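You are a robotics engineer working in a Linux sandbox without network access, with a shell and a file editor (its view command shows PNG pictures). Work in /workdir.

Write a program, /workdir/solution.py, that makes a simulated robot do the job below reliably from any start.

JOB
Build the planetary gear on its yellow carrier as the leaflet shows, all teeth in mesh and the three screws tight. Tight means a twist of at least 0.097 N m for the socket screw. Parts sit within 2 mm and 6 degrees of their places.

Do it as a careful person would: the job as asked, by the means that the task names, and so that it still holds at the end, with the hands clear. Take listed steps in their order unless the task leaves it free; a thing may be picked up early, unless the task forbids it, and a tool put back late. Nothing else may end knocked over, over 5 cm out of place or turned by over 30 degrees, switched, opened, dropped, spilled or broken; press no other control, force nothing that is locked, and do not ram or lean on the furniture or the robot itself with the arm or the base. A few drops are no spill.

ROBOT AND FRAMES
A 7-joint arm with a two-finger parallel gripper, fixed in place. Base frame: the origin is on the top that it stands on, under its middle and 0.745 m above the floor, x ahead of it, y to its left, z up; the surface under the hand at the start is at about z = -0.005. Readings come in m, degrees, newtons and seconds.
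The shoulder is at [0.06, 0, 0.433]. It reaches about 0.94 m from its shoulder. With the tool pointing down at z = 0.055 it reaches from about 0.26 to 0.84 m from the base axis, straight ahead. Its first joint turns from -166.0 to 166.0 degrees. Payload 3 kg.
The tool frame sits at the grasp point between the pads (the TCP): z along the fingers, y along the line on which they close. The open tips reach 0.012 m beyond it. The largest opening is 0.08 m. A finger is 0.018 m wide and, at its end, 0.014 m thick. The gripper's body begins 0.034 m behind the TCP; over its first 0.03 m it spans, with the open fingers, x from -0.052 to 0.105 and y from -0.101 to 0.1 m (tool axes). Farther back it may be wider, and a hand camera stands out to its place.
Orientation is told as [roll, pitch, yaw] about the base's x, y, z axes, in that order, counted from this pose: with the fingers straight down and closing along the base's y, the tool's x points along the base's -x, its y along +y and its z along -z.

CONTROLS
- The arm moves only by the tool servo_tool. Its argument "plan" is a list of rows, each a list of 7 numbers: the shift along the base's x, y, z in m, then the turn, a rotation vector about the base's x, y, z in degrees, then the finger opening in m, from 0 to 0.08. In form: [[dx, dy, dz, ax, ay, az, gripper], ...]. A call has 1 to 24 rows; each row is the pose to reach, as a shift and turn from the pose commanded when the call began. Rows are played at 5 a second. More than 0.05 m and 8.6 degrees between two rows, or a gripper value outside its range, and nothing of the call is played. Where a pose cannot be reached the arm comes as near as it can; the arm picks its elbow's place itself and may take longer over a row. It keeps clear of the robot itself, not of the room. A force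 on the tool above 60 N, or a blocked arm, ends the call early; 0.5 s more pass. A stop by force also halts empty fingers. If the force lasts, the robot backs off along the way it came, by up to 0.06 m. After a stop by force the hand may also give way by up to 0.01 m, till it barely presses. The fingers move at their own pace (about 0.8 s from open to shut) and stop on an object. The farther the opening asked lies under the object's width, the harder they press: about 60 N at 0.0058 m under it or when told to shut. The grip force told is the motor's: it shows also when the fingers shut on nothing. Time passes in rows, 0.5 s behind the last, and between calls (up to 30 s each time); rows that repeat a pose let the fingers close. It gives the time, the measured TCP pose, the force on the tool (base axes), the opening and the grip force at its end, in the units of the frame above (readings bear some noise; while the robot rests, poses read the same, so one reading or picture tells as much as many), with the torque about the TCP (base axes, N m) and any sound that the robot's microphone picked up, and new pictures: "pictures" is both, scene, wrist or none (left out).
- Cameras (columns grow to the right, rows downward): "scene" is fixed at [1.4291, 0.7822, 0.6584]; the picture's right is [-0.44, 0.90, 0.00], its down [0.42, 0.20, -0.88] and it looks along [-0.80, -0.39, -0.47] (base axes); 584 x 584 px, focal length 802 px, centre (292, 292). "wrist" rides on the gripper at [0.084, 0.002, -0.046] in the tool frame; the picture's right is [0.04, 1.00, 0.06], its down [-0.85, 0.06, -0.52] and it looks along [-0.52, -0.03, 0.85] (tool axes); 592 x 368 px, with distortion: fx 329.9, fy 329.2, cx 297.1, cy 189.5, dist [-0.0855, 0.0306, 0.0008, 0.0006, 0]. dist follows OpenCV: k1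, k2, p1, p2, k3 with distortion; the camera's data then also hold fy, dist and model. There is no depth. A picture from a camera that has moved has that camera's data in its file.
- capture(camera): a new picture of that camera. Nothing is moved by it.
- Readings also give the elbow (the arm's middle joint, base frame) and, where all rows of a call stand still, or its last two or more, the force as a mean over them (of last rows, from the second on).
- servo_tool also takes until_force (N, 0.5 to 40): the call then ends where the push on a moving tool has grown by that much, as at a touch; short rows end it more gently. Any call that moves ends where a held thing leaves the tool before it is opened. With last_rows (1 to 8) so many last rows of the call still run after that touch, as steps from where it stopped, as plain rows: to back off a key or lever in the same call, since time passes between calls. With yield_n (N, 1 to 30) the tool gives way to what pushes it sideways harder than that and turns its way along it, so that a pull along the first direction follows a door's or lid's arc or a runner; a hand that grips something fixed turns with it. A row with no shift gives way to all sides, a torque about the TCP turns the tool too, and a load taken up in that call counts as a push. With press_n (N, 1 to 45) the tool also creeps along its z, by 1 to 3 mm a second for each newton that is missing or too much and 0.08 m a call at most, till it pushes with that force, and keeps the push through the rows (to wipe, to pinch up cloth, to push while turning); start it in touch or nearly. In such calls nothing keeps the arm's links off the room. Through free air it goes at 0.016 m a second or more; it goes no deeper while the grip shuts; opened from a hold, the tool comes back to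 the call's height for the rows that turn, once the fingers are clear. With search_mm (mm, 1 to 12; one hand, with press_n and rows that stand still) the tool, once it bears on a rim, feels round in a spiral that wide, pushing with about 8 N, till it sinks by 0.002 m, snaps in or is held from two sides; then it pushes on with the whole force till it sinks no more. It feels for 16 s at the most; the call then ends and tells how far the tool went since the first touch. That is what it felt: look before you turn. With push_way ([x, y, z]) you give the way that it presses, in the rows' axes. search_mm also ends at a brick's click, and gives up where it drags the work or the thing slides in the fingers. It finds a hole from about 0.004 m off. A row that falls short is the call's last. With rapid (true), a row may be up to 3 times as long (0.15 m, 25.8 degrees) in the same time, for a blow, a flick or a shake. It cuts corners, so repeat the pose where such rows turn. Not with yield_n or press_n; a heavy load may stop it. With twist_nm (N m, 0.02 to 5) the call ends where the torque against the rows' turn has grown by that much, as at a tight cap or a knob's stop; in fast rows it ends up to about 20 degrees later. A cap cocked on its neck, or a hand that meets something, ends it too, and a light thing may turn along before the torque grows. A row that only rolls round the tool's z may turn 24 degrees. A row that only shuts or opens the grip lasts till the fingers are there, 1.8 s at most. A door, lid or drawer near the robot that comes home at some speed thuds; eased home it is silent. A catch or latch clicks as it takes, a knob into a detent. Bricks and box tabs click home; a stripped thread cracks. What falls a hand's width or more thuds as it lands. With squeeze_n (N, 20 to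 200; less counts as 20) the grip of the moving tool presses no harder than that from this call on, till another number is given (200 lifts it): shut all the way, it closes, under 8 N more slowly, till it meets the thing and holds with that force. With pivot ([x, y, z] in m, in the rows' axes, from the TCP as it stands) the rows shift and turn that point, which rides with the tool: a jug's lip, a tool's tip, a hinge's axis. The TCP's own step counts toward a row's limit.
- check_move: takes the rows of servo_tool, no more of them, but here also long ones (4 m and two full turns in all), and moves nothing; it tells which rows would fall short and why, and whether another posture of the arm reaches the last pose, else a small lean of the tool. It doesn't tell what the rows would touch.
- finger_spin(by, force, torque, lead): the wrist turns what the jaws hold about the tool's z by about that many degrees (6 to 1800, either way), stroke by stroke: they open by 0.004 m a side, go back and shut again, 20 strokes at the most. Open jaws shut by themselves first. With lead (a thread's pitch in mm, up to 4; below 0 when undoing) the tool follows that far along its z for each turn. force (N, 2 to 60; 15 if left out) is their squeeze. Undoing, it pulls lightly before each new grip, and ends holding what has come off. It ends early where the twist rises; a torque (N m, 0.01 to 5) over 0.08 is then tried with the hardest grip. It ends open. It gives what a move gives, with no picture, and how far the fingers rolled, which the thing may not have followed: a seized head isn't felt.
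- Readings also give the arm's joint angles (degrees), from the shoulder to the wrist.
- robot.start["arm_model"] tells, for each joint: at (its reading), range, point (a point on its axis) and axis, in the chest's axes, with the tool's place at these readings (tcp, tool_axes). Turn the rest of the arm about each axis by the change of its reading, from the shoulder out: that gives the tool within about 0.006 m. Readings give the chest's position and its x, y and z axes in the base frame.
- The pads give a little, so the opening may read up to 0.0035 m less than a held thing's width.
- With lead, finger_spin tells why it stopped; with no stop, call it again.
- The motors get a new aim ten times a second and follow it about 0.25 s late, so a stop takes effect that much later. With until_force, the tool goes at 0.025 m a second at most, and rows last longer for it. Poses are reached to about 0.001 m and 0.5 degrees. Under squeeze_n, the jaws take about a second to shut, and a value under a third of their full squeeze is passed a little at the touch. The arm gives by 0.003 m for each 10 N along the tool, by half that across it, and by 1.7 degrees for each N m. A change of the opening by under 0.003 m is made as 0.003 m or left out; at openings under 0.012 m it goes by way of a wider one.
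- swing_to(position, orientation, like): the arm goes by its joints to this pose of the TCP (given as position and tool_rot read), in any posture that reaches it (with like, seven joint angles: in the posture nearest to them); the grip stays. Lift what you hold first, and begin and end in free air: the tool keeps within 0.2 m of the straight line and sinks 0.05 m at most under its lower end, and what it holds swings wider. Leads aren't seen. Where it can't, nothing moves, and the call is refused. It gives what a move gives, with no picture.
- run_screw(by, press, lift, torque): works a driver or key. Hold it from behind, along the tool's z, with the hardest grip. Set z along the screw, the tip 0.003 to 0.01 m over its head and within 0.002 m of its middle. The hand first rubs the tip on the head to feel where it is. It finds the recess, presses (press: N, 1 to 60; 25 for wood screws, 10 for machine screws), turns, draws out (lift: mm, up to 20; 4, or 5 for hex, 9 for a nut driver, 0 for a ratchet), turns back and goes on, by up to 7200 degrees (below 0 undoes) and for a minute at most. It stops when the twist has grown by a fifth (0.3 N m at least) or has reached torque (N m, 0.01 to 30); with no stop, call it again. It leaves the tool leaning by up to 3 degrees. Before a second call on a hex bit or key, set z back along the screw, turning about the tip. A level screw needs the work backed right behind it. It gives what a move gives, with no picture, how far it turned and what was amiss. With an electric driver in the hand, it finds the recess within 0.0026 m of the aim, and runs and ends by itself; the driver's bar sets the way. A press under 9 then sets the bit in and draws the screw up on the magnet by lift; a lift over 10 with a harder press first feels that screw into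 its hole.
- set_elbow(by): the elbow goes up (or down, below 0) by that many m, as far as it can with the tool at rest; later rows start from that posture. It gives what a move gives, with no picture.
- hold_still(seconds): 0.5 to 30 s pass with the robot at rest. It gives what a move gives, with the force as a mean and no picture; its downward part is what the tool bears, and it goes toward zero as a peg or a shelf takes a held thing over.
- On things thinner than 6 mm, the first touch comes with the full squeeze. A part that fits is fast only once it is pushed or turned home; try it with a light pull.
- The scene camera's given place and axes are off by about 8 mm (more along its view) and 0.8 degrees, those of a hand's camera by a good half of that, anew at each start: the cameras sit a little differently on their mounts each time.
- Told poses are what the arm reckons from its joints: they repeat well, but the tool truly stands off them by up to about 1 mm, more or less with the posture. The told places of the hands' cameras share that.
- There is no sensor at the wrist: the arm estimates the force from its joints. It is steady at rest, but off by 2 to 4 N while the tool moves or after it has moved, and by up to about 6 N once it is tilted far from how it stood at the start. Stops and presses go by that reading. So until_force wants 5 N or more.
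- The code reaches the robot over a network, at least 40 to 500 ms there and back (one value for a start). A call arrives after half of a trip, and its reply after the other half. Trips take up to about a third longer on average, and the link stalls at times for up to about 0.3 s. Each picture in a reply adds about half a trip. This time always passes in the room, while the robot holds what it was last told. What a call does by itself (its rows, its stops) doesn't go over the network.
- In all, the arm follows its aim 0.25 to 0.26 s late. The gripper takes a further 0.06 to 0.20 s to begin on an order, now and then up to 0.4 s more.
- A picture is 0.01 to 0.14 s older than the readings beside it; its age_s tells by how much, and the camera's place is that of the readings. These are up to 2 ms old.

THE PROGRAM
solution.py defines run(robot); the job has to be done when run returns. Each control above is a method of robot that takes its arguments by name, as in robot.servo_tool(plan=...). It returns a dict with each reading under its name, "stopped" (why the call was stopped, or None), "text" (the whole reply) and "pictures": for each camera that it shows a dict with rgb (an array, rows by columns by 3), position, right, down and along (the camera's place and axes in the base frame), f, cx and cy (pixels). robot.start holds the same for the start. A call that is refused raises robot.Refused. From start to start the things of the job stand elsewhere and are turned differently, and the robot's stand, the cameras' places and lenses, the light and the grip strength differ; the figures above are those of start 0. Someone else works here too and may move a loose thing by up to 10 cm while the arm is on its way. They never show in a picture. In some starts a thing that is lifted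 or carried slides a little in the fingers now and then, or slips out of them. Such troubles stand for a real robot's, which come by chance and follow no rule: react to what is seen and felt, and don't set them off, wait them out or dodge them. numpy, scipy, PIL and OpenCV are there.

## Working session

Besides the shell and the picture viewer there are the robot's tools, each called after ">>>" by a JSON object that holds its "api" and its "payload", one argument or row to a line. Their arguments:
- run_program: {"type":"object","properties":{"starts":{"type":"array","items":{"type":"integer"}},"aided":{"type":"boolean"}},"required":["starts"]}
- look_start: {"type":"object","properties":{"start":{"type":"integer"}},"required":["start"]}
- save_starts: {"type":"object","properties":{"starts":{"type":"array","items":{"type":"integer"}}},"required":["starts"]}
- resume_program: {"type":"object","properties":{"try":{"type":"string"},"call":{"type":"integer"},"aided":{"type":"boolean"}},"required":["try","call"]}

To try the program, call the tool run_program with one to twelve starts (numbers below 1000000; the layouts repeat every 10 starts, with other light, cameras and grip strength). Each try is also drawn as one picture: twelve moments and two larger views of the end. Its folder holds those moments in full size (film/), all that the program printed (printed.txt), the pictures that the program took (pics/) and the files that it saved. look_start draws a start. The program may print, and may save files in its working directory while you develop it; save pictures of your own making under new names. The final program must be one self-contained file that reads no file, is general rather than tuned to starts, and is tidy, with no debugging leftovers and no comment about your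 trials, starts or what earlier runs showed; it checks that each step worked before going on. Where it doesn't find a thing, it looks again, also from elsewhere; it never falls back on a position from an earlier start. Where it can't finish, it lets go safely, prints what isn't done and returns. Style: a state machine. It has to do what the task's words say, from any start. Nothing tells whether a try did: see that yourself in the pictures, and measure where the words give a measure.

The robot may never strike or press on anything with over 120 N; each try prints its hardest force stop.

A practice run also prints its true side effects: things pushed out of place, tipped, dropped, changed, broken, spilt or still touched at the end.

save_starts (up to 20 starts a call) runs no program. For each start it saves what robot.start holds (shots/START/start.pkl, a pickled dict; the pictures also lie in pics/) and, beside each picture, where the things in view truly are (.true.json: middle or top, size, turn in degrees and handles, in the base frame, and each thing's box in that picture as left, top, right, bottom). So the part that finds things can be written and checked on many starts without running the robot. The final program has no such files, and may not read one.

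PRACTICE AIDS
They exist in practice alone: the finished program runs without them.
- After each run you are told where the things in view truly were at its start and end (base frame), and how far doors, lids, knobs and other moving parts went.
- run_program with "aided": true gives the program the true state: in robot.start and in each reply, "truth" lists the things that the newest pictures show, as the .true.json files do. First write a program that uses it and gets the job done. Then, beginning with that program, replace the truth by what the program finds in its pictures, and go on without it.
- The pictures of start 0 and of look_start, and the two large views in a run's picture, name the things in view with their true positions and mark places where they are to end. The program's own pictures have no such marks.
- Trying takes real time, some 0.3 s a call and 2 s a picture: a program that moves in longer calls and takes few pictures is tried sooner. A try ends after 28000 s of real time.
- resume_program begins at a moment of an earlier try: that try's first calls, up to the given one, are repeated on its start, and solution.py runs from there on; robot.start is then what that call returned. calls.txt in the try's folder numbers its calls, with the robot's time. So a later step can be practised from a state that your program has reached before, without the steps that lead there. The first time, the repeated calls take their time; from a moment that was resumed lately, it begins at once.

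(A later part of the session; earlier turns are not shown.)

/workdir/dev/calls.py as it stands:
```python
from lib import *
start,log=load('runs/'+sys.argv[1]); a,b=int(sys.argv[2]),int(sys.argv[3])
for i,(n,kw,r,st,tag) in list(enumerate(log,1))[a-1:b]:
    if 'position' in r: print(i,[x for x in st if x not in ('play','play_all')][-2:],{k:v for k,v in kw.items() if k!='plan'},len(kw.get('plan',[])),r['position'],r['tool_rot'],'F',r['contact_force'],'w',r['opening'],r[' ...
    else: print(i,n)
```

>>> {"api": "run_program", "payload": {
  "starts": [40,51,52,53,54,55,56,57,58,59]
}}

```text
start 40: the program ran to its end; ended at 2324 s after 1190 calls; force stops 0; side effects: none; picture: runs/031_start40/film.png
truly, at the start (base frame, m): thrust washer middle [0.55, 0.44, 0.015], turned 28.0 degrees; thrust washer middle [0.554, 0.387, 0.015], turned -168.0 degrees; thrust washer middle [0.56, 0.333, 0.015], turned 165.0 degrees; needle bearing middle [0.615, 0.455, 0.014], turned 150.0 degrees; needle bearing middle [0.617, 0.409, 0.014], turned 81.0 degrees; needle bearing middle [0.624, 0.326, 0.014], turned -177.0 degrees; planet gear middle [0.661, 0.454, 0.014], turned -62.0 degrees; planet gear middle [0.68, 0.4, 0.014], turned -21.0 degrees; planet gear middle [0.667, 0.338, 0.014], turned 127.0 degrees; spacer collar middle [0.736, 0.46, 0.017], turned -174.0 degrees; spacer collar middle [0.742, 0.406, 0.017], turned -89.0 degrees; spacer collar middle [0.747, 0.353, 0.017], turned 156.0 degrees; thrust button middle [0.577, 0.196, -0.001], turned -170.0 degrees; sun gear middle [0.663, 0.203, 0.028], turned 165.0 degrees; ring gear middle [0.216, 0.34, 0.008], turned -161.0 degrees; keeper plate middle [0.226, 0.187, 0.007], turned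 -178.0 degrees
truly, at the end (base frame, m): thrust washer middle [0.399, 0.261, 0.018], turned 166.0 degrees; planet gear middle [0.4, 0.261, 0.031], turned -69.0 degrees; planet gear middle [0.448, 0.222, 0.031], turned -67.0 degrees; planet gear middle [0.456, 0.284, 0.031], turned 122.0 degrees; spacer collar middle [0.448, 0.222, 0.046], turned -56.0 degrees; spacer collar middle [0.399, 0.261, 0.046], turned -104.0 degrees; spacer collar middle [0.457, 0.284, 0.046], turned 117.0 degrees; sun gear middle [0.434, 0.256, 0.053], turned 172.0 degrees; ring gear middle [0.435, 0.256, 0.029], turned 167.0 degrees; keeper plate middle [0.438, 0.247, 0.062], turned -159.0 degrees; socket screw middle [0.457, 0.284, 0.055], turned -101.0 degrees; socket screw middle [0.399, 0.261, 0.055], turned 113.0 degrees; socket screw middle [0.447, 0.222, 0.055], turned -113.0 degrees; planet carrier middle [0.434, 0.256, 0.025], turned -159.0 degrees; leaflet middle [0.445, -0.02, 0.121], turned 159.0 degrees; gear parts board middle [0.649, 0.397, 0.005], turned -174.0 degrees

start 51: the program ran to its end; ended at 2114 s after 969 calls; force stops 0; side effects: none; picture: runs/031_start51/film.png
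truly, at the start (base frame, m): thrust washer middle [0.051, -0.421, 0.017], turned 143.0 degrees; thrust washer middle [0.092, -0.377, 0.017], turned 112.0 degrees; thrust washer middle [0.134, -0.335, 0.017], turned -43.0 degrees; needle bearing middle [0.015, -0.362, 0.016], turned -164.0 degrees; needle bearing middle [0.036, -0.321, 0.016], turned 141.0 degrees; needle bearing middle [0.075, -0.297, 0.016], turned 110.0 degrees; planet gear middle [-0.025, -0.342, 0.016], turned -81.0 degrees; planet gear middle [0.003, -0.29, 0.016], turned 54.0 degrees; planet gear middle [0.052, -0.25, 0.016], turned -155.0 degrees; spacer collar middle [-0.085, -0.289, 0.019], turned -44.0 degrees; spacer collar middle [-0.043, -0.246, 0.019], turned -169.0 degrees; spacer collar middle [-0.001, -0.203, 0.019], turned -44.0 degrees; thrust button middle [0.242, -0.279, 0.0], turned -68.0 degrees; sun gear middle [0.153, -0.153, 0.028], turned 4.0 degrees; ring gear middle [0.378, -0.633, 0.008], turned -56.0 degrees; keeper plate middle [0.435, -0.439, 0.007], turned -46.0 degrees
truly, at the end (base frame, m): planet gear middle [0.287, -0.415, 0.031], turned -107.0 degrees; planet gear middle [0.227, -0.422, 0.031], turned 62.0 degrees; planet gear middle [0.264, -0.47, 0.031], turned -155.0 degrees; spacer collar middle [0.287, -0.414, 0.046], turned -55.0 degrees; spacer collar middle [0.227, -0.422, 0.046], turned 176.0 degrees; spacer collar middle [0.264, -0.469, 0.046], turned -48.0 degrees; sun gear middle [0.259, -0.436, 0.053], turned 8.0 degrees; ring gear middle [0.259, -0.436, 0.029], turned 25.0 degrees; keeper plate middle [0.266, -0.43, 0.062], turned -52.0 degrees; socket screw middle [0.264, -0.47, 0.054], turned -170.0 degrees; socket screw middle [0.287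, -0.414, 0.054], turned -65.0 degrees; socket screw middle [0.227, -0.422, 0.054], turned -18.0 degrees; planet carrier middle [0.259, -0.435, 0.025], turned -52.0 degrees; hex key middle [0.539, -0.608, 0.06], turned -30.0 degrees; gear parts board middle [0.025, -0.312, 0.007], turned -44.0 degrees; leaflet middle [0.54, -0.265, 0.137], turned -48.0 degrees

start 52: the program ran to its end; ended at 1849 s after 1038 calls; force stops 0; side effects: none; picture: runs/031_start52/film.png
truly, at the start (base frame, m): thrust washer middle [0.429, 0.231, 0.01], turned 89.0 degrees; thrust washer middle [0.371, 0.233, 0.01], turned -105.0 degrees; thrust washer middle [0.313, 0.233, 0.01], turned 67.0 degrees; needle bearing middle [0.422, 0.153, 0.01], turned -175.0 degrees; needle bearing middle [0.39, 0.176, 0.01], turned 172.0 degrees; needle bearing middle [0.305, 0.166, 0.01], turned 38.0 degrees; planet gear middle [0.436, 0.105, 0.01], turned -90.0 degrees; planet gear middle [0.368, 0.109, 0.01], turned -102.0 degrees; planet gear middle [0.31, 0.111, 0.01], turned -135.0 degrees; spacer collar middle [0.423, 0.046, 0.012], turned 88.0 degrees; spacer collar middle [0.366, 0.048, 0.012], turned 150.0 degrees; spacer collar middle [0.309, 0.05, 0.012], turned -11.0 degrees; thrust button middle [0.232, 0.253, -0.005], turned 111.0 degrees; sun gear middle [0.207, 0.13, 0.023], turned 44.0 degrees; ring gear middle [0.399, 0.577, 0.003], turned 93.0 degrees; keeper plate middle [0.225, 0.595, 0.002], turned 68.0 degrees
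truly, at the end (base frame, m): thrust washer middle [0.336, 0.413, 0.014], turned 89.0 degrees; thrust washer middle [0.305, 0.465, 0.014], turned -122.0 degrees; planet gear middle [0.337, 0.413, 0.026], turned -76.0 degrees; planet gear middle [0.305, 0.465, 0.026], turned -101.0 degrees; planet gear middle [0.276, 0.412, 0.026], turned -55.0 degrees; spacer collar middle [0.337, 0.413, 0.041], turned 71.0 degrees; spacer collar middle [0.305, 0.465, 0.041], turned 138.0 degrees; spacer collar middle [0.275, 0.412, 0.041], turned 31.0 degrees; sun gear middle [0.306, 0.43, 0.048], turned 60.0 degrees; ring gear middle [0.306, 0.431, 0.024], turned 26.0 degrees; keeper plate middle [0.298, 0.425, 0.057], turned 121.0 degrees; socket screw middle [0.276, 0.412, 0.049], turned 104.0 degrees; socket screw middle [0.336, 0.412, 0.049], turned 179.0 degrees; socket screw middle [0.305, 0.465, 0.049], turned -128.0 degrees; planet carrier middle [0.306, 0.43, 0.02], turned 121.0 degrees; leaflet middle [0.012, 0.504, 0.116], turned 97.0 degrees

start 53: the program ran to its end; ended at 1601 s after 765 calls; force stops 0; side effects: none; picture: runs/031_start53/film.png
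truly, at the start (base frame, m): thrust washer middle [0.36, -0.05, 0.017], turned -4.0 degrees; thrust washer middle [0.368, 0.003, 0.017], turned -12.0 degrees; thrust washer middle [0.375, 0.057, 0.017], turned 1.0 degrees; needle bearing middle [0.291, -0.022, 0.015], turned 55.0 degrees; needle bearing middle [0.292, 0.023, 0.015], turned -69.0 degrees; needle bearing middle [0.3, 0.067, 0.015], turned 163.0 degrees; planet gear middle [0.231, -0.032, 0.015], turned -164.0 degrees; planet gear middle [0.239, 0.022, 0.015], turned 3.0 degrees; planet gear middle [0.261, 0.082, 0.015], turned -157.0 degrees; spacer collar middle [0.166, -0.023, 0.018], turned -8.0 degrees; spacer collar middle [0.174, 0.031, 0.018], turned -64.0 degrees; spacer collar middle [0.181, 0.084, 0.018], turned -8.0 degrees; thrust button middle [0.347, 0.152, 0.0], turned 32.0 degrees; sun gear middle [0.235, 0.204, 0.025], turned -5.0 degrees; ring gear middle [0.715, 0.057, 0.007], turned 6.0 degrees; keeper plate middle [0.716, 0.2, 0.006], turned -9.0 degrees
truly, at the end (base frame, m): thrust washer middle [0.476, 0.074, 0.016], turned -3.0 degrees; thrust washer middle [0.505, 0.121, 0.016], turned 18.0 degrees; thrust washer middle [0.531, 0.072, 0.016], turned 13.0 degrees; needle bearing middle [0.347, 0.153, 0.005], turned 38.0 degrees; needle bearing middle [0.292, 0.022, 0.015], turned -69.0 degrees; needle bearing middle [0.504, 0.121, 0.036], turned 179.0 degrees; planet gear middle [0.231, -0.032, 0.015], turned -165.0 degrees; planet gear middle [0.239, 0.021, 0.015], turned 2.0 degrees; planet gear middle [0.262, 0.082, 0.015], turned -157.0 degrees; spacer collar middle [0.167, -0.023, 0.018], turned -8.0 degrees; spacer collar middle [0.174, 0.03, 0.018], turned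 -64.0 degrees; spacer collar middle [0.181, 0.084, 0.018], turned -8.0 degrees; thrust button middle [0.504, 0.089, 0.015], turned 14.0 degrees; sun gear middle [0.235, 0.204, 0.025], turned -5.0 degrees; ring gear middle [0.715, 0.057, 0.007], turned 6.0 degrees; keeper plate middle [0.716, 0.2, 0.006], turned -9.0 degrees
Not done, because the needle bearing does not go in: 3 x needle bearing not fitted; 3 x planet gear not fitted; 1 x sun gear not fitted; 1 x ring gear not fitted; 3 x spacer collar not fitted; 1 x keeper plate not fitted; 3 x socket screw not tight

start 54: the program ran to its end; ended at 1881 s after 1022 calls; force stops 0; side effects: none; picture: runs/031_start54/film.png
truly, at the start (base frame, m): thrust washer middle [0.434, 0.045, 0.015], turned -127.0 degrees; thrust washer middle [0.392, 0.08, 0.015], turned 46.0 degrees; thrust washer middle [0.351, 0.114, 0.015], turned 81.0 degrees; needle bearing middle [0.402, 0.018, 0.014], turned 70.0 degrees; needle bearing middle [0.364, 0.021, 0.014], turned 128.0 degrees; needle bearing middle [0.311, 0.086, 0.014], turned -155.0 degrees; planet gear middle [0.363, -0.037, 0.014], turned -116.0 degrees; planet gear middle [0.325, 0.002, 0.014], turned 134.0 degrees; planet gear middle [0.275, 0.022, 0.014], turned 133.0 degrees; spacer collar middle [0.321, -0.093, 0.017], turned -57.0 degrees; spacer collar middle [0.279, -0.059, 0.017], turned 51.0 degrees; spacer collar middle [0.237, -0.025, 0.017], turned 51.0 degrees; thrust button middle [0.298, 0.263, -0.001], turned 58.0 degrees; sun gear middle [0.374, 0.208, 0.025], turned 26.0 degrees; ring gear middle [0.715, 0.386, 0.007], turned 54.0 degrees; keeper plate middle [0.599, 0.468, 0.006], turned 68.0 degrees
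truly, at the end (base frame, m): planet gear middle [0.49, 0.318, 0.028], turned -146.0 degrees; planet gear middle [0.443, 0.346, 0.028], turned 143.0 degrees; planet gear middle [0.441, 0.292, 0.028], turned 141.0 degrees; spacer collar middle [0.49, 0.318, 0.041], turned -22.0 degrees; spacer collar middle [0.443, 0.346, 0.041], turned 13.0 degrees; spacer collar middle [0.442, 0.291, 0.041], turned 55.0 degrees; sun gear middle [0.458, 0.319, 0.047], turned 28.0 degrees; ring gear middle [0.458, 0.319, 0.026], turned 79.0 degrees; keeper plate middle [0.454, 0.325, 0.056], turned 28.0 degrees; socket screw middle [0.441, 0.291, 0.049], turned -174.0 degrees; socket screw middle [0.443, 0.346, 0.049], turned -132.0 degrees; socket screw middle [0.49, 0.317, 0.049], turned -135.0 degrees; planet carrier middle [0.458, 0.318, 0.022], turned 28.0 degrees; leaflet middle [0.298, 0.502, 0.118], turned 47.0 degrees; gear parts board middle [0.336, 0.01, 0.006], turned 51.0 degrees; hex key middle [0.588, 0.613, 0.054], turned 59.0 degrees

start 55: the program ran to its end; ended at 1890 s after 956 calls; force stops 0; side effects: none; picture: runs/031_start55/film.png
truly, at the start (base frame, m): thrust washer middle [0.397, -0.219, 0.013], turned -9.0 degrees; thrust washer middle [0.398, -0.16, 0.013], turned -166.0 degrees; thrust washer middle [0.399, -0.1, 0.013], turned 173.0 degrees; needle bearing middle [0.35, -0.21, 0.012], turned -30.0 degrees; needle bearing middle [0.338, -0.173, 0.012], turned -38.0 degrees; needle bearing middle [0.333, -0.126, 0.012], turned 160.0 degrees; planet gear middle [0.269, -0.229, 0.012], turned -52.0 degrees; planet gear middle [0.287, -0.151, 0.012], turned -112.0 degrees; planet gear middle [0.275, -0.09, 0.012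], turned -83.0 degrees; spacer collar middle [0.2, -0.216, 0.015], turned -1.0 degrees; spacer collar middle [0.201, -0.157, 0.015], turned 168.0 degrees; spacer collar middle [0.201, -0.097, 0.015], turned -174.0 degrees; thrust button middle [0.351, -0.029, -0.002], turned 12.0 degrees; sun gear middle [0.239, -0.004, 0.024], turned -13.0 degrees; ring gear middle [0.744, -0.183, 0.006], turned -8.0 degrees; keeper plate middle [0.739, -0.014, 0.005], turned -36.0 degrees
truly, at the end (base frame, m): planet gear middle [0.602, -0.075, 0.027], turned -101.0 degrees; planet gear middle [0.555, -0.044, 0.027], turned -120.0 degrees; planet gear middle [0.553, -0.1, 0.027], turned -170.0 degrees; spacer collar middle [0.603, -0.074, 0.04], turned 32.0 degrees; spacer collar middle [0.556, -0.044, 0.04], turned 164.0 degrees; spacer collar middle [0.553, -0.1, 0.04], turned 101.0 degrees; sun gear middle [0.57, -0.072, 0.047], turned -34.0 degrees; ring gear middle [0.569, -0.074, 0.025], turned -67.0 degrees; keeper plate middle [0.579, -0.073, 0.055], turned -93.0 degrees; socket screw middle [0.603, -0.074, 0.049], turned 163.0 degrees; socket screw middle [0.556, -0.044, 0.048], turned -59.0 degrees; socket screw middle [0.553, -0.1, 0.048], turned 10.0 degrees; planet carrier middle [0.57, -0.073, 0.021], turned 27.0 degrees; gear parts board middle [0.299, -0.158, 0.004], turned -1.0 degrees; leaflet middle [0.433, 0.197, 0.122], turned 14.0 degrees; hex key middle [0.902, -0.001, 0.054], turned -13.0 degrees

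start 56: the program ran to its end; ended at 2215 s after 1225 calls; force stops 0; side effects: none; picture: runs/031_start56/film.png
truly, at the start (base frame, m): thrust washer middle [0.411, -0.129, 0.014], turned -149.0 degrees; thrust washer middle [0.37, -0.082, 0.014], turned 47.0 degrees; thrust washer middle [0.329, -0.035, 0.014], turned -156.0 degrees; needle bearing middle [0.379, -0.173, 0.012], turned -171.0 degrees; needle bearing middle [0.335, -0.142, 0.012], turned -140.0 degrees; needle bearing middle [0.271, -0.057, 0.012], turned -137.0 degrees; planet gear middle [0.32, -0.218, 0.012], turned -59.0 degrees; planet gear middle [0.27, -0.163, 0.012], turned 165.0 degrees; planet gear middle [0.235, -0.108, 0.012], turned -11.0 degrees; spacer collar middle [0.272, -0.252, 0.016], turned 41.0 degrees; spacer collar middle [0.231, -0.204, 0.016], turned 80.0 degrees; spacer collar middle [0.19, -0.157, 0.016], turned 41.0 degrees; thrust button middle [0.283, 0.06, -0.002], turned 36.0 degrees; sun gear middle [0.428, -0.032, 0.023], turned 40.0 degrees; ring gear middle [0.722, 0.158, 0.005], turned 18.0 degrees; keeper plate middle [0.558, 0.316, 0.004], turned 45.0 degrees
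truly, at the end (base frame, m): planet gear middle [0.493, 0.101, 0.026], turned -144.0 degrees; planet gear middle [0.526, 0.145, 0.026], turned 73.0 degrees; planet gear middle [0.472, 0.151, 0.026], turned -71.0 degrees; spacer collar middle [0.493, 0.101, 0.039], turned -61.0 degrees; spacer collar middle [0.526, 0.145, 0.039], turned -24.0 degrees; spacer collar middle [0.472, 0.151, 0.039], turned -44.0 degrees; sun gear middle [0.497, 0.132, 0.046], turned -39.0 degrees; ring gear middle [0.497, 0.132, 0.024], turned -41.0 degrees; keeper plate middle [0.504, 0.135, 0.054], turned -67.0 degrees; socket screw middle [0.493, 0.101, 0.047], turned 107.0 degrees; socket screw middle [0.749, 0.083, -0.003], turned 167.0 degrees; socket screw middle [0.526, 0.145, 0.047], turned -13.0 degrees; planet carrier middle [0.497, 0.132, 0.02], turned -67.0 degrees; hex key middle [0.712, 0.402, 0.052], turned 49.0 degrees
Not done, because no socket screw is found: 1 x socket screw not tight

start 57: the program ran to its end; ended at 2162 s after 1190 calls; force stops 3, the hardest at 60 N; side effects: none; picture: runs/031_start57/film.png
truly, at the start (base frame, m): thrust washer middle [0.536, 0.384, 0.013], turned -21.0 degrees; thrust washer middle [0.543, 0.323, 0.013], turned -3.0 degrees; thrust washer middle [0.551, 0.261, 0.013], turned -155.0 degrees; needle bearing middle [0.596, 0.372, 0.012], turned 162.0 degrees; needle bearing middle [0.603, 0.342, 0.012], turned -102.0 degrees; needle bearing middle [0.6, 0.282, 0.012], turned -35.0 degrees; planet gear middle [0.659, 0.399, 0.012], turned -38.0 degrees; planet gear middle [0.667, 0.338, 0.012], turned -55.0 degrees; planet gear middle [0.657, 0.265, 0.012], turned 85.0 degrees; spacer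 collar middle [0.721, 0.407, 0.015], turned -173.0 degrees; spacer collar middle [0.729, 0.345, 0.015], turned -173.0 degrees; spacer collar middle [0.736, 0.284, 0.015], turned -173.0 degrees; thrust button middle [0.507, 0.174, -0.003], turned -161.0 degrees; sun gear middle [0.643, 0.175, 0.025], turned 175.0 degrees; ring gear middle [0.158, 0.294, 0.005], turned 149.0 degrees; keeper plate middle [0.181, 0.149, 0.004], turned -165.0 degrees
truly, at the end (base frame, m): thrust washer middle [0.291, 0.28, 0.016], turned -151.0 degrees; planet gear middle [0.29, 0.28, 0.028], turned -47.0 degrees; planet gear middle [0.336, 0.241, 0.028], turned -93.0 degrees; planet gear middle [0.347, 0.301, 0.028], turned 99.0 degrees; spacer collar middle [0.336, 0.241, 0.043], turned -105.0 degrees; spacer collar middle [0.348, 0.3, 0.043], turned 172.0 degrees; spacer collar middle [0.29, 0.28, 0.043], turned 177.0 degrees; sun gear middle [0.324, 0.274, 0.05], turned 168.0 degrees; ring gear middle [0.324, 0.275, 0.026], turned 114.0 degrees; keeper plate middle [0.327, 0.266, 0.059], turned -161.0 degrees; socket screw middle [0.347, 0.3, 0.051], turned -64.0 degrees; socket screw middle [0.29, 0.28, 0.051], turned 133.0 degrees; socket screw middle [0.336, 0.241, 0.051], turned -95.0 degrees; planet carrier middle [0.324, 0.274, 0.022], turned -161.0 degrees; leaflet middle [0.444, -0.051, 0.129], turned 175.0 degrees; hex key middle [0.008, 0.244, 0.057], turned -175.0 degrees

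start 58: the program ran to its end; ended at 1808 s after 993 calls; force stops 0; side effects: none; picture: runs/031_start58/film.png
truly, at the start (base frame, m): thrust washer middle [0.485, -0.094, 0.01], turned 48.0 degrees; thrust washer middle [0.436, -0.063, 0.01], turned 45.0 degrees; thrust washer middle [0.386, -0.031, 0.01], turned 57.0 degrees; needle bearing middle [0.457, -0.158, 0.01], turned 86.0 degrees; needle bearing middle [0.395, -0.108, 0.01], turned 130.0 degrees; needle bearing middle [0.34, -0.073, 0.01], turned -56.0 degrees; planet gear middle [0.422, -0.192, 0.01], turned -141.0 degrees; planet gear middle [0.371, -0.152, 0.01], turned -101.0 degrees; planet gear middle [0.329, -0.119, 0.01], turned 103.0 degrees; spacer collar middle [0.392, -0.241, 0.012], turned 58.0 degrees; spacer collar middle [0.342, -0.209, 0.012], turned -15.0 degrees; spacer collar middle [0.292, -0.178, 0.012], turned 58.0 degrees; thrust button middle [0.293, 0.041, -0.004], turned 55.0 degrees; sun gear middle [0.248, 0.112, 0.022], turned 17.0 degrees; ring gear middle [0.638, 0.198, 0.003], turned 49.0 degrees; keeper plate middle [0.414, 0.253, 0.002], turned 52.0 degrees
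truly, at the end (base frame, m): planet gear middle [0.505, 0.112, 0.025], turned -147.0 degrees; planet gear middle [0.45, 0.121, 0.025], turned -124.0 degrees; planet gear middle [0.47, 0.069, 0.025], turned 44.0 degrees; spacer collar middle [0.506, 0.112, 0.038], turned 25.0 degrees; spacer collar middle [0.45, 0.122, 0.038], turned -30.0 degrees; spacer collar middle [0.47, 0.068, 0.038], turned 42.0 degrees; sun gear middle [0.475, 0.1, 0.045], turned 20.0 degrees; ring gear middle [0.475, 0.1, 0.023], turned -1.0 degrees; keeper plate middle [0.469, 0.106, 0.053], turned 50.0 degrees; socket screw middle [0.45, 0.121, 0.046], turned 160.0 degrees; socket screw middle [0.506, 0.112, 0.046], turned 75.0 degrees; socket screw middle [0.47, 0.068, 0.046], turned -28.0 degrees; planet carrier middle [0.475, 0.1, 0.019], turned 50.0 degrees; gear parts board middle [0.389, -0.136, 0.001], turned 58.0 degrees; leaflet middle [0.289, 0.395, 0.123], turned 54.0 degrees; hex key middle [0.617, 0.472, 0.052], turned 62.0 degrees

start 59: the program ran to its end; ended at 2255 s after 1154 calls; force stops 0; side effects: none; picture: runs/031_start59/film.png
truly, at the start (base frame, m): thrust washer middle [0.391, 0.188, 0.019], turned 53.0 degrees; thrust washer middle [0.347, 0.226, 0.019], turned -128.0 degrees; thrust washer middle [0.304, 0.263, 0.019], turned -113.0 degrees; needle bearing middle [0.358, 0.126, 0.017], turned -151.0 degrees; needle bearing middle [0.314, 0.18, 0.017], turned 115.0 degrees; needle bearing middle [0.263, 0.19, 0.017], turned -139.0 degrees; planet gear middle [0.319, 0.1, 0.017], turned 149.0 degrees; planet gear middle [0.264, 0.127, 0.017], turned 11.0 degrees; planet gear middle [0.22, 0.164, 0.017], turned 36.0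 degrees; spacer collar middle [0.266, 0.04, 0.021], turned 50.0 degrees; spacer collar middle [0.222, 0.077, 0.021], turned 50.0 degrees; spacer collar middle [0.178, 0.114, 0.021], turned 50.0 degrees; thrust button middle [0.191, 0.317, 0.001], turned 28.0 degrees; sun gear middle [0.124, 0.286, 0.027], turned 24.0 degrees; ring gear middle [0.627, 0.433, 0.009], turned 57.0 degrees; keeper plate middle [0.481, 0.575, 0.008], turned 74.0 degrees
truly, at the end (base frame, m): planet gear middle [0.433, 0.388, 0.03], turned 73.0 degrees; planet gear middle [0.461, 0.435, 0.03], turned -44.0 degrees; planet gear middle [0.406, 0.437, 0.03], turned -19.0 degrees; spacer collar middle [0.432, 0.388, 0.043], turned -43.0 degrees; spacer collar middle [0.461, 0.435, 0.043], turned 36.0 degrees; spacer collar middle [0.406, 0.437, 0.043], turned -15.0 degrees; sun gear middle [0.434, 0.42, 0.049], turned -29.0 degrees; ring gear middle [0.432, 0.42, 0.028], turned 24.0 degrees; keeper plate middle [0.427, 0.424, 0.057], turned 58.0 degrees; socket screw middle [0.432, 0.388, 0.051], turned 134.0 degrees; socket screw middle [0.461, 0.435, 0.051], turned 66.0 degrees; socket screw middle [0.406, 0.437, 0.051], turned 115.0 degrees; planet carrier middle [0.433, 0.42, 0.024], turned -62.0 degrees; hex key middle [0.594, 0.635, 0.056], turned 54.0 degrees; leaflet middle [0.157, 0.574, 0.129], turned 38.0 degrees; key block middle [0.64, 0.602, 0.021], turned 54.0 degrees
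```

```bash
cd /workdir; python3 dev/sm.py 031 | sed 's/ \[before[^]]*\]//g; s/ nocar//g' | cut -c1-1500; tail -qn1 runs/031*/notes.txt | tr '\n' ' '
```

```text
## 031_start40 
!46 look_down_at {'out of reach, approached as far as the arm can': 'row 1'} | [422]sun0 z-0.0,a0.0,s1.5 !!428 the sun gear is not where it was | [506]sun0 !!506 no sun gear is found !525 look_down_at {'out of reach, approached as far as the arm can': 'row 1'} | [549]sun0 z0.2,a0.3,s1.1 i0.4 seat-0.0 | [662]collar1 z-0.8,a0.8,s0.4 p-12 i0.1 seat0.3 | [696]collar2 swing p24 swing i1.2 seat0.3 | [799]screw0 !800 look_at_part {'out of reach, approached as far as the arm can': 'row 1'} z-1.6,a1.0,s0.4 i0.4 k0.3 p6.4 p-0.0 | [1028]screw2 !1029 look_at_part {'out of reach, approached as far as the arm can': 'row 1'} swing z-1.4,a1.0,s0.5 p-12 i0.4 k0.3 p6.4 p-0.1
## 031_start51 
!46 look_down_at {'out of reach, approached as far as the arm can': 'row 1'} | [605]keeper0 !606 look_at_part {'out of reach, approached as far as the arm can': 'row 1'} i0.4 seat-0.2 | [639]screw0 swing p38 i0.5 k0.1 p6.0 p0.1 | [764]screw1 p44 i-0.0 k0.2 p5.8 p0.0 | [883]screw2 p44 i0.8 k0.1 p5.9 p-0.2
## 031_start52 
!46 look_down_at {'out of reach, approached as far as the arm can': 'row 1'} | [180]washer2 i37.1 i0.9 seat-0.1 | [423]sun0 !424 look_at_part {'out of reach, approached as far as the arm can': 'row 1'} swing p24 i-0.2 seat-0.3 | [623]keeper0 !624 look_at_part {'out of reach, approached as far as the arm can': 'row 1'} i0.3 seat0.2 | [663]screw0 swing p38 i0.3 k0.4 p5.1 p-0.1 | [803]screw1 p44 i-0.9 k0.3 p5.4 p0.1 | [911]screw2 p32 swing i0.6 k0.1 p5.5 p0.2
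## 031_start53 Not done, because the needle bearing does not go in: 3 x needle bearing not fitted; 3 x planet gear not fitted; 1 x sun gear not fitted; 1 x ring gear
[75]button0 p-6 !89 look_at_carrier {'out of reach, approached as far as the arm can': 'row 1'} i1.1 seat0.1 | [110]washer0 !126 go stopped in row 7: the held thing left the tool; the commanded pose is {} !!126 a move ended early (stopped in row 7: the held thing left the tool; the commanded pose is now the meas | [283]bearing0 p6 p6 i24.0 i15.2 i15.2 i15.1 i15.1 i15.0 searched(-6.4,-1.2,6.3) car(-4.7,-1.7,2.4) seat5.7 !!327 the needle bearing is not in its seat | [375]bearing0 z-0.1,a0.3,s0.5 sync7.1 sync7.0 !!388 a move fell short car(9.8,4.8,5.8) | [443]bearing0 i29.6 i10.5 i10.5 i10.5 i10.3 i10.2 seat10.2 !!479 the needle bearing is not in its seat !495 look_down_at {'out of reach, approached as far as the arm can': 'row 1'} | [528]bearing0 z6.7,a0.6,s0.3 !!534 the needle bearing is not where it was | [621]bearing0 p-12 i28.4 i28.4 i28.4 i28.4 i28.4 searched(-2.3,-2.9,28.4) searched(-11.8,-2.8,28.1) !!647 the needle bearing does not go in sync5.5 car(-12.3,-1.3,2.9) i28.0 i28.0 i28.0 i28.0 i27.9 searched(-0.5,5.2,27.7) searched(-7.8,9.7,27.2) !!667 the needle bearing does not go in sync5.0 car(-7.5,10.4,3.2) !688 look_down_at {'out of reach, approached as far as the arm can': 'row 1'} | [727]bearing0 i27.3 i27.3 i27.3 i27.2 i27.2 searched(-7.0,3.0,26.9) searched(-5.4,3.6,26.6) !!754 the needle bearing does not go in sync4.1
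## 031_start54 
!46 look_down_at {'out of reach, approached as far as the arm can': 'row 1'} | [107]washer0 i34.0 i1.1 seat0.5 | [531]collar1 !532 look_at_part {'out of reach, approached as far as the arm can': 'row 1'} p-12 i0.1 seat0.7 | [860]screw2 swing p44 swing p44 swing i0.3 k0.6 p5.4 p0.0
## 031_start55 
!46 look_down_at {'out of reach, approached as far as the arm can': 'row 1'} | [145]washer1 i34.2 i0.6 seat0.2 | [181]washer2 i34.4 i0.9 seat0.1 | [456]ring0 p38 p38 i6.1 seat0.4,0.1,0.1 | [575]collar2 !576 look_at_part {'out of reach, approached as far as the arm can': 'row 1'} p-12 i0.7 seat0.1 | [728]screw1 z-3.0,a1.0,s0.8 p38 i0.2 k0.3 p6.8 p-0.1 | [840]screw2 !841 look_at_part {'out of reach, approached as far as the arm can': 'row 1'} z-3.0,a1.0,s0.8 p44 i0.2 k0.1 p6.8 p-0.1
## 031_start56 Not done, because no socket screw is found: 1 x socket screw not tight
!46 look_down_at {'out of reach, approached as far as the arm can': 'row 1'} | [73]button0 p12 !!84 the thrust button is not in the fingers sync0.3 sync2.7 swing | [319]bearing1 !332 go stopped in row 4: the held thing left the tool; the commanded pose is {} !!332 a move ended early (stopped in row 4: the held thing left the tool; the commanded pose is now the meas | [415]bearing2 p-12 i27.7 i-0.7 seat-0.1 | [588]ring0 p6 i30.9 i10.8 seat0.1,0.1,0.3 | [701]collar2 p-12 i9.5 i-0.7 seat0.2 | [769]screw0 z-2.5,a0.9,s0.8 p-12 i1.0 k0.0 p6.1 p0.2 | [851]screw1 !852 look_at_part {'out of reach, approached as far as the arm can': 'row 1'} z-2.5,a1.0,s1.0 p32 i0.1 k0.1 p6.1 p0.1 sync1.7 sync1.7 sync2.1 | [970]screw2 z-2.7,a1.0,s0.8 p-12 car(-20.4,6.3,12.1) i11.6 i11.6 i11.6 i11.6 i11.3 searched(1.6,-1.5,11.4) searched(-3.4,-2.5,11.4) !!997 the socket screw does not go in sync5.0 car(-3.4,-1.7,-1.8) i11.5 i11.4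 i11.4 i11.4 i11.4 searched(-0.8,-2.2,11.4) searched(-1.3,3.2,11.4) !!1017 the socket screw does not go in sync2.5 car(-1.7,3.3,-0.4) | [1052]screw2 z-3.3,a1.0,s0.8 p24 swing p24 i11.3 i11.2 i11.2 i11.2 i11.1 searched(2.0,-0.3,11.3) searched(-2.5,-3.2,11.1) !!1102 the socket screw does not go in sync4.1 car(-2.5,-2.1,-1.4) i11.0 i10.9 i10.9 i10.9 i11.1 searched(0.5,-0.6,11.1) searched(-4.3,-1.9,11.0) !!1122 the socket screw does not go in sync4.1 !1127 go stopped in row 4: the held thing left the tool; the commanded pose is {'heard': 'thud'} !!1127 a move ended early (stopped in
## 031_start57 
[106]washer0 !122 go stopped in row 6: the held thing left the tool; the commanded pose is {'heard': 'thud'} !!122 a move ended early (stopped in row 6: the held thing left the tool; the commanded pose is now the meas !139 look_down_at {'out of reach, approached as far as the arm can': 'row 1'} | [178]washer0 !200 probe stopped in row 16: the force on the tool passed its limit at 60 N (the {} i0.9 seat0.4 | [248]washer2 i35.8 i0.3 seat0.8 | [352]bearing2 !366 look_at_carrier {'out of reach, approached as far as the arm can': 'row 1'} i0.6 seat0.7 | [492]sun0 z-0.3,a0.0,s1.1 !!498 the sun gear is not where it was !517 look_down_at {'out of reach, approached as far as the arm can': 'row 1'} | [571]sun0 !!571 no sun gear is found !590 look_down_at {'out of reach, approached as far as the arm can': 'row 1'} | [791]keeper0 p44 i1.1 !825 probe stopped in row 19: the force on the tool passed its limit at 60 N (the {} !826 probe stopped in row 3: the force on the tool passed its limit at 60 N (the {} seat0.7 | [940]screw1 z-2.4,a1.0,s0.3 !!946 the socket screw is not where it was !965 look_down_at {'out of reach, approached as far as the arm can': 'row 1'} | [974]screw1 z-2.7,a0.9,s0.4 i-0.8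 k1.0 p6.3 p-0.0 | [1079]screw2 p-12 !1095 look_at_carrier {'out of reach, approached as far as the arm can': 'row 1'} i1.4 k0.9 p6.3 p-0.1
## 031_start58 
!46 look_down_at {'out of reach, approached as far as the arm can': 'row 1'} | [70]button0 p-6 i1.2 swing seat-0.1 | [228]bearing0 i30.9 i1.0 seat0.0 | [436]sun0 z-0.5,a0.3,s1.6 p-12 i-0.6 !464 touch {'out of reach, approached as far as the arm can': 'row 1'} seat-0.5 | [649]screw0 i0.9 swing k-0.1 p5.4 p0.1 | [884]screw2 p32 i0.3 k-0.1 p5.1 p0.1
## 031_start59 
!46 look_down_at {'out of reach, approached as far as the arm can': 'row 1'} | [177]washer2 i33.0 i0.9 seat0.4 | [247]bearing1 z1.0,a1.0,s0.1 !!253 the needle bearing is not where it was !287 look_down_at {'out of reach, approached as far as the arm can': 'row 1'} | [370]planet0 i5.9 i5.9 i5.8 i5.8 i5.8 seat0.4 | [479]sun0 !480 look_at_part {'out of reach, approached as far as the arm can': 'row 1'} p-6 i1.1 seat-0.1 | [591]collar1 !592 look_at_part {'out of reach, approached as far as the arm can': 'row 1'} p32 i2.7 i2.6 i2.5 i2.5 i2.5 seat0.4 | [633]collar2 p32 !648 go stopped in row 7: the held thing left the tool; the commanded pose is {} !!648 a move ended early (stopped in row 7: the held thing left the tool; the commanded pose is now the meas swing | [694]collar2 p6 i11.1 i1.1 seat0.6 | [834]screw1 swing p50 !!863 the carrier is not where it was car(8.8,11.6,4.8) !!868 the carrier is not where it was | [902]screw1 p50 !!915 the carrier is not where it was !!920 the carrier is not where it was | [954]screw1 p50 !!967 the carrier is not where it was !!972 the carrier is not where it was | [1006]screw1 z-1.0,a1.0,s0.4 p56 i-0.3 k0.3 p5.0 p0.1 | [1079]screw2 p50 car(-3.5,4.7,-11.3) i0.5 k0.4 p4.7 p0.2
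1190 cpu 277 328 969 cpu 109 287 1038 cpu 107 283 765 cpu 520 353 1022 cpu 107 284 956 cpu 109 277 1225 cpu 239 331 1190 cpu 338 334 993 cpu 97 275 1154 cpu 186 298 
```

```bash
cd /workdir && sed -n '/^283 =====/,/^528 =====/p' runs/031_start53/notes.txt | grep -v 'stock\|key \|elbow' | cut -c1-170; python3 dev/calls.py 031_start53 296 320 | cut -c1-170; cat dev/pics.py
```

```text
283 ===== needle bearing 0
283 plan 2.551 Hold(pitch=6, twist=0) [ 0.3012 0.0655 0.0254 -48. 6. 0. ]
289 measure needle bearing [0.3004 0.0667 0.0245] moved [0.0936 0.2646 0.6924] alike 1.0 support 0.85 0.0 1.0
289 replan 2.553 Hold(pitch=6, twist=0) [ 0.3017 0.0664 0.0261 -12. 6. 0. ]
295 measure needle bearing [0.3001 0.0665 0.0251] moved [-0.2943 -0.1851 0.6302] alike 1.0 support 0.9 0.0 1.0
295 replan 2.444 Hold(pitch=6, twist=0) [ 0.3014 0.0662 0.0268 -12. 6. 0. ]
300 grasped 16.93 [-0.4643 -0.2329 -0.4522 0.1 -0.1 0.1 ]
302 fitting 0.6309 [ 0.5325 0.1026 0.0388 -13.38 6. 0. ] 0.0
305 carrier 0.02 0 (array([-0.1233, 0.0358, 0.0348]), -0.0141)
310 inserted True [-0.2591 0.2199 24.02 0.0773 -0.2 0. ]
312 inserted True [-0.1591 -0.1801 15.22 0.0773 0. -0.1 ]
313 inserted True [-0.1591 -0.1801 15.22 0.0773 0. 0. ]
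314 inserted True [-0.1591 -0.1801 15.12 0.0773 0. -0.1 ]
315 inserted True [-0.1591 -0.1801 15.12 0.0773 0. -0.1 ]
316 inserted True [-0.1591 -0.0801 15.02 0.0773 -0.1 -0.1 ]
317 ! run stopped in row 2: it sank and bears again, or is held from two sides; {}
317 searched it sank and bears again, or is h [-6.359 -1.18 6.321 1.677 0. 1.2 ]
322 carrier 0.02 0 (array([-4.714 , -1.689, -0.0662]), 2.361)
327 seat [5.692]
327 TROUBLE the needle bearing is not in its seat
333 carrier 0.13 0 (array([-0.0605, -0.0994, -0.1586]), -0.0359)
375 ===== needle bearing 0
375 plan 1.414 Hold(pitch=0, twist=0) [ 0.5252 0.1016 0.0437 18.97 0. 0. ]
381 measure needle bearing [0.525 0.1011 0.0428] moved [-0.1595 -0.4631 -0.0952] alike 0.27 support 0.5 0.0 1.0
381 replan 1.439 Hold(pitch=0, twist=0) [ 0.525 0.1011 0.0436 24. 0. 0. ]
386 grasped 17.14 [ 0.3812 0.2656 -0.0043 0. -0.1 -0.2 ]
387 sync [-0.6188 -0.0344 -7.104 -0.2 -0.2 0.4 ]
388 sync [ 0.6812 -0.7344 6.896 0.1 0. -0.3 ]
388 TROUBLE a move fell short
401 carrier 0.13 0 (array([ 9.819, 4.763, -0.0985]), 5.832)
443 ===== needle bearing 0
443 plan 1.438 Hold(pitch=0, twist=0) [ 0.3494 0.1534 0.0156 54. 0. 0. ]
449 measure needle bearing [0.3495 0.1534 0.015 ] moved [ 0.1151 -0.0606 0.1677] alike 1.0 support 0.76 0.0 1.0
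449 replan 1.294 Hold(pitch=0, twist=0) [ 0.3495 0.1534 0.0158 54. 0. 0. ]
454 grasped 16.61 [ 0.4929 -0.2572 -0.3745 -0.1 0. 0. ]
456 fitting 0.6081 [ 0.5318 0.107 0.038 54.77 0. 0. ] 0.0
459 carrier 0.02 0 (array([ 0.1732, 0.2241, -0.2848]), 0.0103)
463 inserted True [ 0.0598 -0.237 29.57 -0.265 -0.1 0.1 ]
465 inserted True [-0.3402 -0.637 10.47 -0.265 -0.1 0.1 ]
466 inserted True [-0.2402 -0.637 10.47 -0.265 -0.1 0. ]
467 inserted True [-0.2402 -0.537 10.47 -0.265 -0.1 0. ]
468 inserted True [-0.4402 -0.637 10.27 -0.265 -0.1 0. ]
469 inserted True [-0.4402 -0.437 10.17 -0.265 -0.1 0. ]
474 carrier 0.02 0 (array([ 0.1906, 0.3209, -0.2329]), -0.0157)
479 seat [10.19]
479 TROUBLE the needle bearing is not in its seat
485 carrier 0.13 0 (array([-0.3137, -0.1344, -0.1574]), -0.0187)
495 ! look_down_at {'out of reach, approached as far as the arm can': 'row 1'}
528 ===== needle bearing 0
296 ['grasp', 'go'] {} 2 [0.3084, 0.065, 0.0926] [0.1, 5.9, -11.9] F [-0.2, 1.7, 1.7] w 0.0479 0.1 
297 check_move
298 ['feel', 'probe'] {'until_force': 7} 20 [0.3005, 0.0661, 0.0432] [0.1, 6.0, -11.9] F [-0.6, 1.2, 0.6] w 0.0239 0.0 
299 ['feel', 'probe'] {'until_force': 7} 10 [0.3009, 0.066, 0.0263] [0.1, 5.9, -11.9] F [0.1, 0.3, 0.4] w 0.0239 0.1 
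300 ['grasp', 'shut'] {'squeeze_n': 40} 6 [0.3009, 0.066, 0.0263] [0.1, 5.9, -11.9] F [0.2, 0.3, 0.6] w 0.0158 35.1 
301 ['grasp', 'go'] {} 5 [0.3014, 0.0662, 0.0424] [0.1, 5.9, -11.9] F [0.1, -0.2, -0.9] w 0.0158 35.6 
302 ['grasp', 'go'] {} 5 [0.3073, 0.0656, 0.1016] [0.1, 6.0, -11.9] F [0.4, 1.4, -0.5] w 0.0158 34.8 
303 check_move
304 ['travel', 'go'] {} 9 [0.5031, 0.07, 0.1385] [0.0, 6.2, -13.4] F [-1.1, 0.9, -0.6] w 0.0158 35.6 
305 capture
306 check_move
307 ['travel', 'go'] {} 5 [0.5318, 0.1027, 0.0879] [0.1, 5.7, -13.3] F [0.4, -0.9, 0.6] w 0.0158 35.2 
308 ['feel', 'probe'] {'until_force': 7} 10 [0.5319, 0.1028, 0.0722] [0.1, 5.7, -13.3] F [0.1, 0.8, -0.7] w 0.0158 35.1 
309 ['feel', 'probe'] {'until_force': 7} 5 [0.5319, 0.1025, 0.0662] [0.1, 5.7, -13.3] F [1.2, 0.6, -0.7] w 0.0158 35.3 
310 ['feel', 'probe'] {'until_force': 12} 14 [0.5317, 0.1029, 0.0624] [0.1, 5.7, -13.3] F [1.1, -0.4, 0.0] w 0.0158 34.9 row 4: the fo
311 ['run', 'insert'] {} 24 [0.5318, 0.1024, 0.0603] [0.0, 5.9, -13.3] F [-0.1, 0.1, -0.2] w 0.0158 34.7 
312 ['feel', 'probe'] {'until_force': 12} 12 [0.5318, 0.1025, 0.0536] [0.0, 5.9, -13.3] F [0.2, 0.0, 1.4] w 0.0158 35.3 row 5: the fo
313 ['run', 'insert'] {} 24 [0.5318, 0.1025, 0.0536] [0.1, 5.9, -13.3] F [-0.8, -0.8, 7.2] w 0.0158 35.1 
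314 ['run', 'insert'] {} 24 [0.5318, 0.1025, 0.0535] [0.0, 5.9, -13.3] F [-0.7, -0.5, 7.1] w 0.0158 34.5 
315 ['run', 'insert'] {} 24 [0.5318, 0.1025, 0.0535] [0.0, 5.9, -13.3] F [-1.0, -0.7, 7.2] w 0.0158 35.5 
316 ['run', 'insert'] {} 24 [0.5318, 0.1026, 0.0534] [0.0, 5.8, -13.3] F [-0.4, 0.6, 7.3] w 0.0158 34.9 
317 ['run', 'coax'] {'press_n': 9, 'search_mm': 2.5, 'push_way': [0, 0, -1]} 2 [0.5256, 0.1015, 0.0447] [1.3, 5.9, -11.7] F [0.4, 1.8, 1.8] w 0.0158 35.4 row 2: it san
318 ['release', 'jaws'] {} 3 [0.5256, 0.1016, 0.0446] [1.3, 5.9, -11.7] F [-0.1, 1.5, 0.3] w 0.0208 0.0 
319 ['release', 'go'] {} 6 [0.5256, 0.101, 0.0869] [1.3, 5.9, -11.7] F [0.3, 1.1, -0.8] w 0.0208 0.0 
320 check_move
from lib import *
start,log=load('runs/'+sys.argv[1]); sc=float(sys.argv[3])
idx=[int(a) for a in sys.argv[4:]] or [i for i,e in enumerate(log,1) if 'wrist' in e[2]['pictures']]
ims=[cv2.resize(log[i-1][2]['pictures']['wrist']['rgb'],None,fx=sc,fy=sc,interpolation=cv2.INTER_AREA) for i in idx]
for i,im in zip(idx,ims): cv2.putText(im,str(i),(3,14),0,.5,(0,255,0),1)
grid(ims,int(sys.argv[2]))
```

```bash
cd /workdir && python3 dev/pics.py 031_start53 2 1 305 322 381 459 474 534; python3 dev/calls.py 031_start53 386 389 | cut -c1-170;  python3 dev/calls.py 031_start53 462 470 | cut -c1-170; python3 dev/calls.py 031_start53 478 478; python3 dev/calls.py 027_start45 295 306 | cut -c1-170
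```

```text
386 ['grasp', 'shut'] {'squeeze_n': 40} 6 [0.5254, 0.1014, 0.0436] [-0.2, -0.1, 24.0] F [1.0, 2.2, 0.2] w 0.016 36.0 
387 ['grasp', 'go'] {} 5 [0.5244, 0.1011, 0.0525] [0.4, -0.2, 23.8] F [-0.8, 0.1, -21.2] w 0.016 35.5 
388 ['grasp', 'go'] {} 4 [0.5257, 0.1004, 0.0665] [-0.3, 0.0, 24.1] F [1.1, 0.7, -23.0] w 0.0161 36.0 
389 check_move
462 ['feel', 'probe'] {'until_force': 7} 10 [0.5321, 0.1075, 0.0714] [0.0, -0.1, 55.0] F [0.8, 0.2, 0.2] w 0.0155 37.0 
463 ['feel', 'probe'] {'until_force': 7} 5 [0.5321, 0.1071, 0.0672] [0.1, -0.1, 54.5] F [0.2, 1.4, 0.2] w 0.0155 37.3 row 5: the fo
464 ['run', 'insert'] {} 24 [0.5316, 0.107, 0.065] [0.1, 0.0, 54.5] F [-1.4, -1.6, 0.5] w 0.0155 37.4 
465 ['feel', 'probe'] {'until_force': 12} 14 [0.5317, 0.1067, 0.0481] [0.1, -0.1, 54.5] F [1.3, 0.8, -0.6] w 0.0155 36.6 row 9: the fo
466 ['run', 'insert'] {} 24 [0.5318, 0.1067, 0.0481] [0.0, -0.1, 54.5] F [-1.4, 0.7, 6.4] w 0.0155 37.4 
467 ['run', 'insert'] {} 24 [0.5318, 0.1068, 0.0481] [0.0, -0.1, 54.5] F [-1.0, 0.0, 5.6] w 0.0155 36.6 
468 ['run', 'insert'] {} 24 [0.5316, 0.1067, 0.0479] [0.0, -0.1, 54.5] F [-1.2, -0.5, 6.5] w 0.0155 37.1 
469 ['run', 'insert'] {} 24 [0.5316, 0.1069, 0.0478] [0.0, -0.1, 54.5] F [-1.7, -1.1, 6.4] w 0.0155 37.0 
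470 ['release', 'jaws'] {} 3 [0.5316, 0.1069, 0.0478] [0.0, -0.1, 54.5] F [1.0, 1.4, -0.4] w 0.0205 0.0 
478 ['feel', 'probe'] {'until_force': 7} 19 [0.5321, 0.1076, 0.0594] [0.1, 0.0, 78.8] F [0.4, 1.1, 1.9] w 0.0125 0.0 row 12: the f
295 check_move
296 ['travel', 'go'] {} 4 [0.5612, -0.1104, 0.0865] [-0.2, -0.2, 3.9] F [-1.6, 0.4, -1.6] w 0.0157 35.7 
297 ['feel', 'probe'] {'until_force': 7} 9 [0.5615, -0.1097, 0.0705] [-0.2, -0.2, 3.8] F [-0.3, 0.8, -1.3] w 0.0157 35.3 
298 ['feel', 'probe'] {'until_force': 7} 5 [0.5613, -0.1107, 0.0657] [-0.2, -0.2, 3.8] F [-2.6, 1.1, 1.2] w 0.0157 35.4 
299 ['feel', 'probe'] {'until_force': 12} 13 [0.5597, -0.1103, 0.0502] [-0.2, 0.0, 3.8] F [-2.4, 0.9, -8.7] w 0.0157 35.3 row 7: the fo
300 ['run', 'insert'] {} 24 [0.5608, -0.1108, 0.0504] [-0.2, -0.2, 3.8] F [-0.3, 1.0, -4.2] w 0.0157 34.7 
301 ['run', 'insert'] {} 24 [0.5608, -0.1108, 0.0504] [-0.2, -0.2, 3.8] F [-0.3, 1.0, -4.2] w 0.0157 35.4 
302 ['run', 'insert'] {} 24 [0.5609, -0.1107, 0.0506] [-0.2, -0.2, 3.8] F [-0.5, 2.6, -4.6] w 0.0157 35.6 
303 ['run', 'insert'] {} 24 [0.5607, -0.1106, 0.0508] [-0.2, -0.1, 3.8] F [-2.0, -0.3, -4.2] w 0.0157 35.8 
304 ['run', 'coax'] {'press_n': 9, 'search_mm': 2.5, 'push_way': [0, 0, -1]} 2 [0.5586, -0.1128, 0.0503] [-0.3, -0.7, 4.8] F [-7.2, -1.4, -1.0] w 0.0157 35.8 row 2: it sa
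305 ['run', 'coax'] {'press_n': 9, 'search_mm': 4.5, 'push_way': [0, 0, -1]} 2 [0.5594, -0.1123, 0.0442] [-0.4, -1.7, 3.2] F [-0.9, 0.2, -2.4] w 0.0157 35.4 row 2: it san
306 ['release', 'jaws'] {} 3 [0.5594, -0.1123, 0.0442] [-0.4, -1.7, 3.2] F [-0.9, 0.0, -2.4] w 0.0208 0.1 
```

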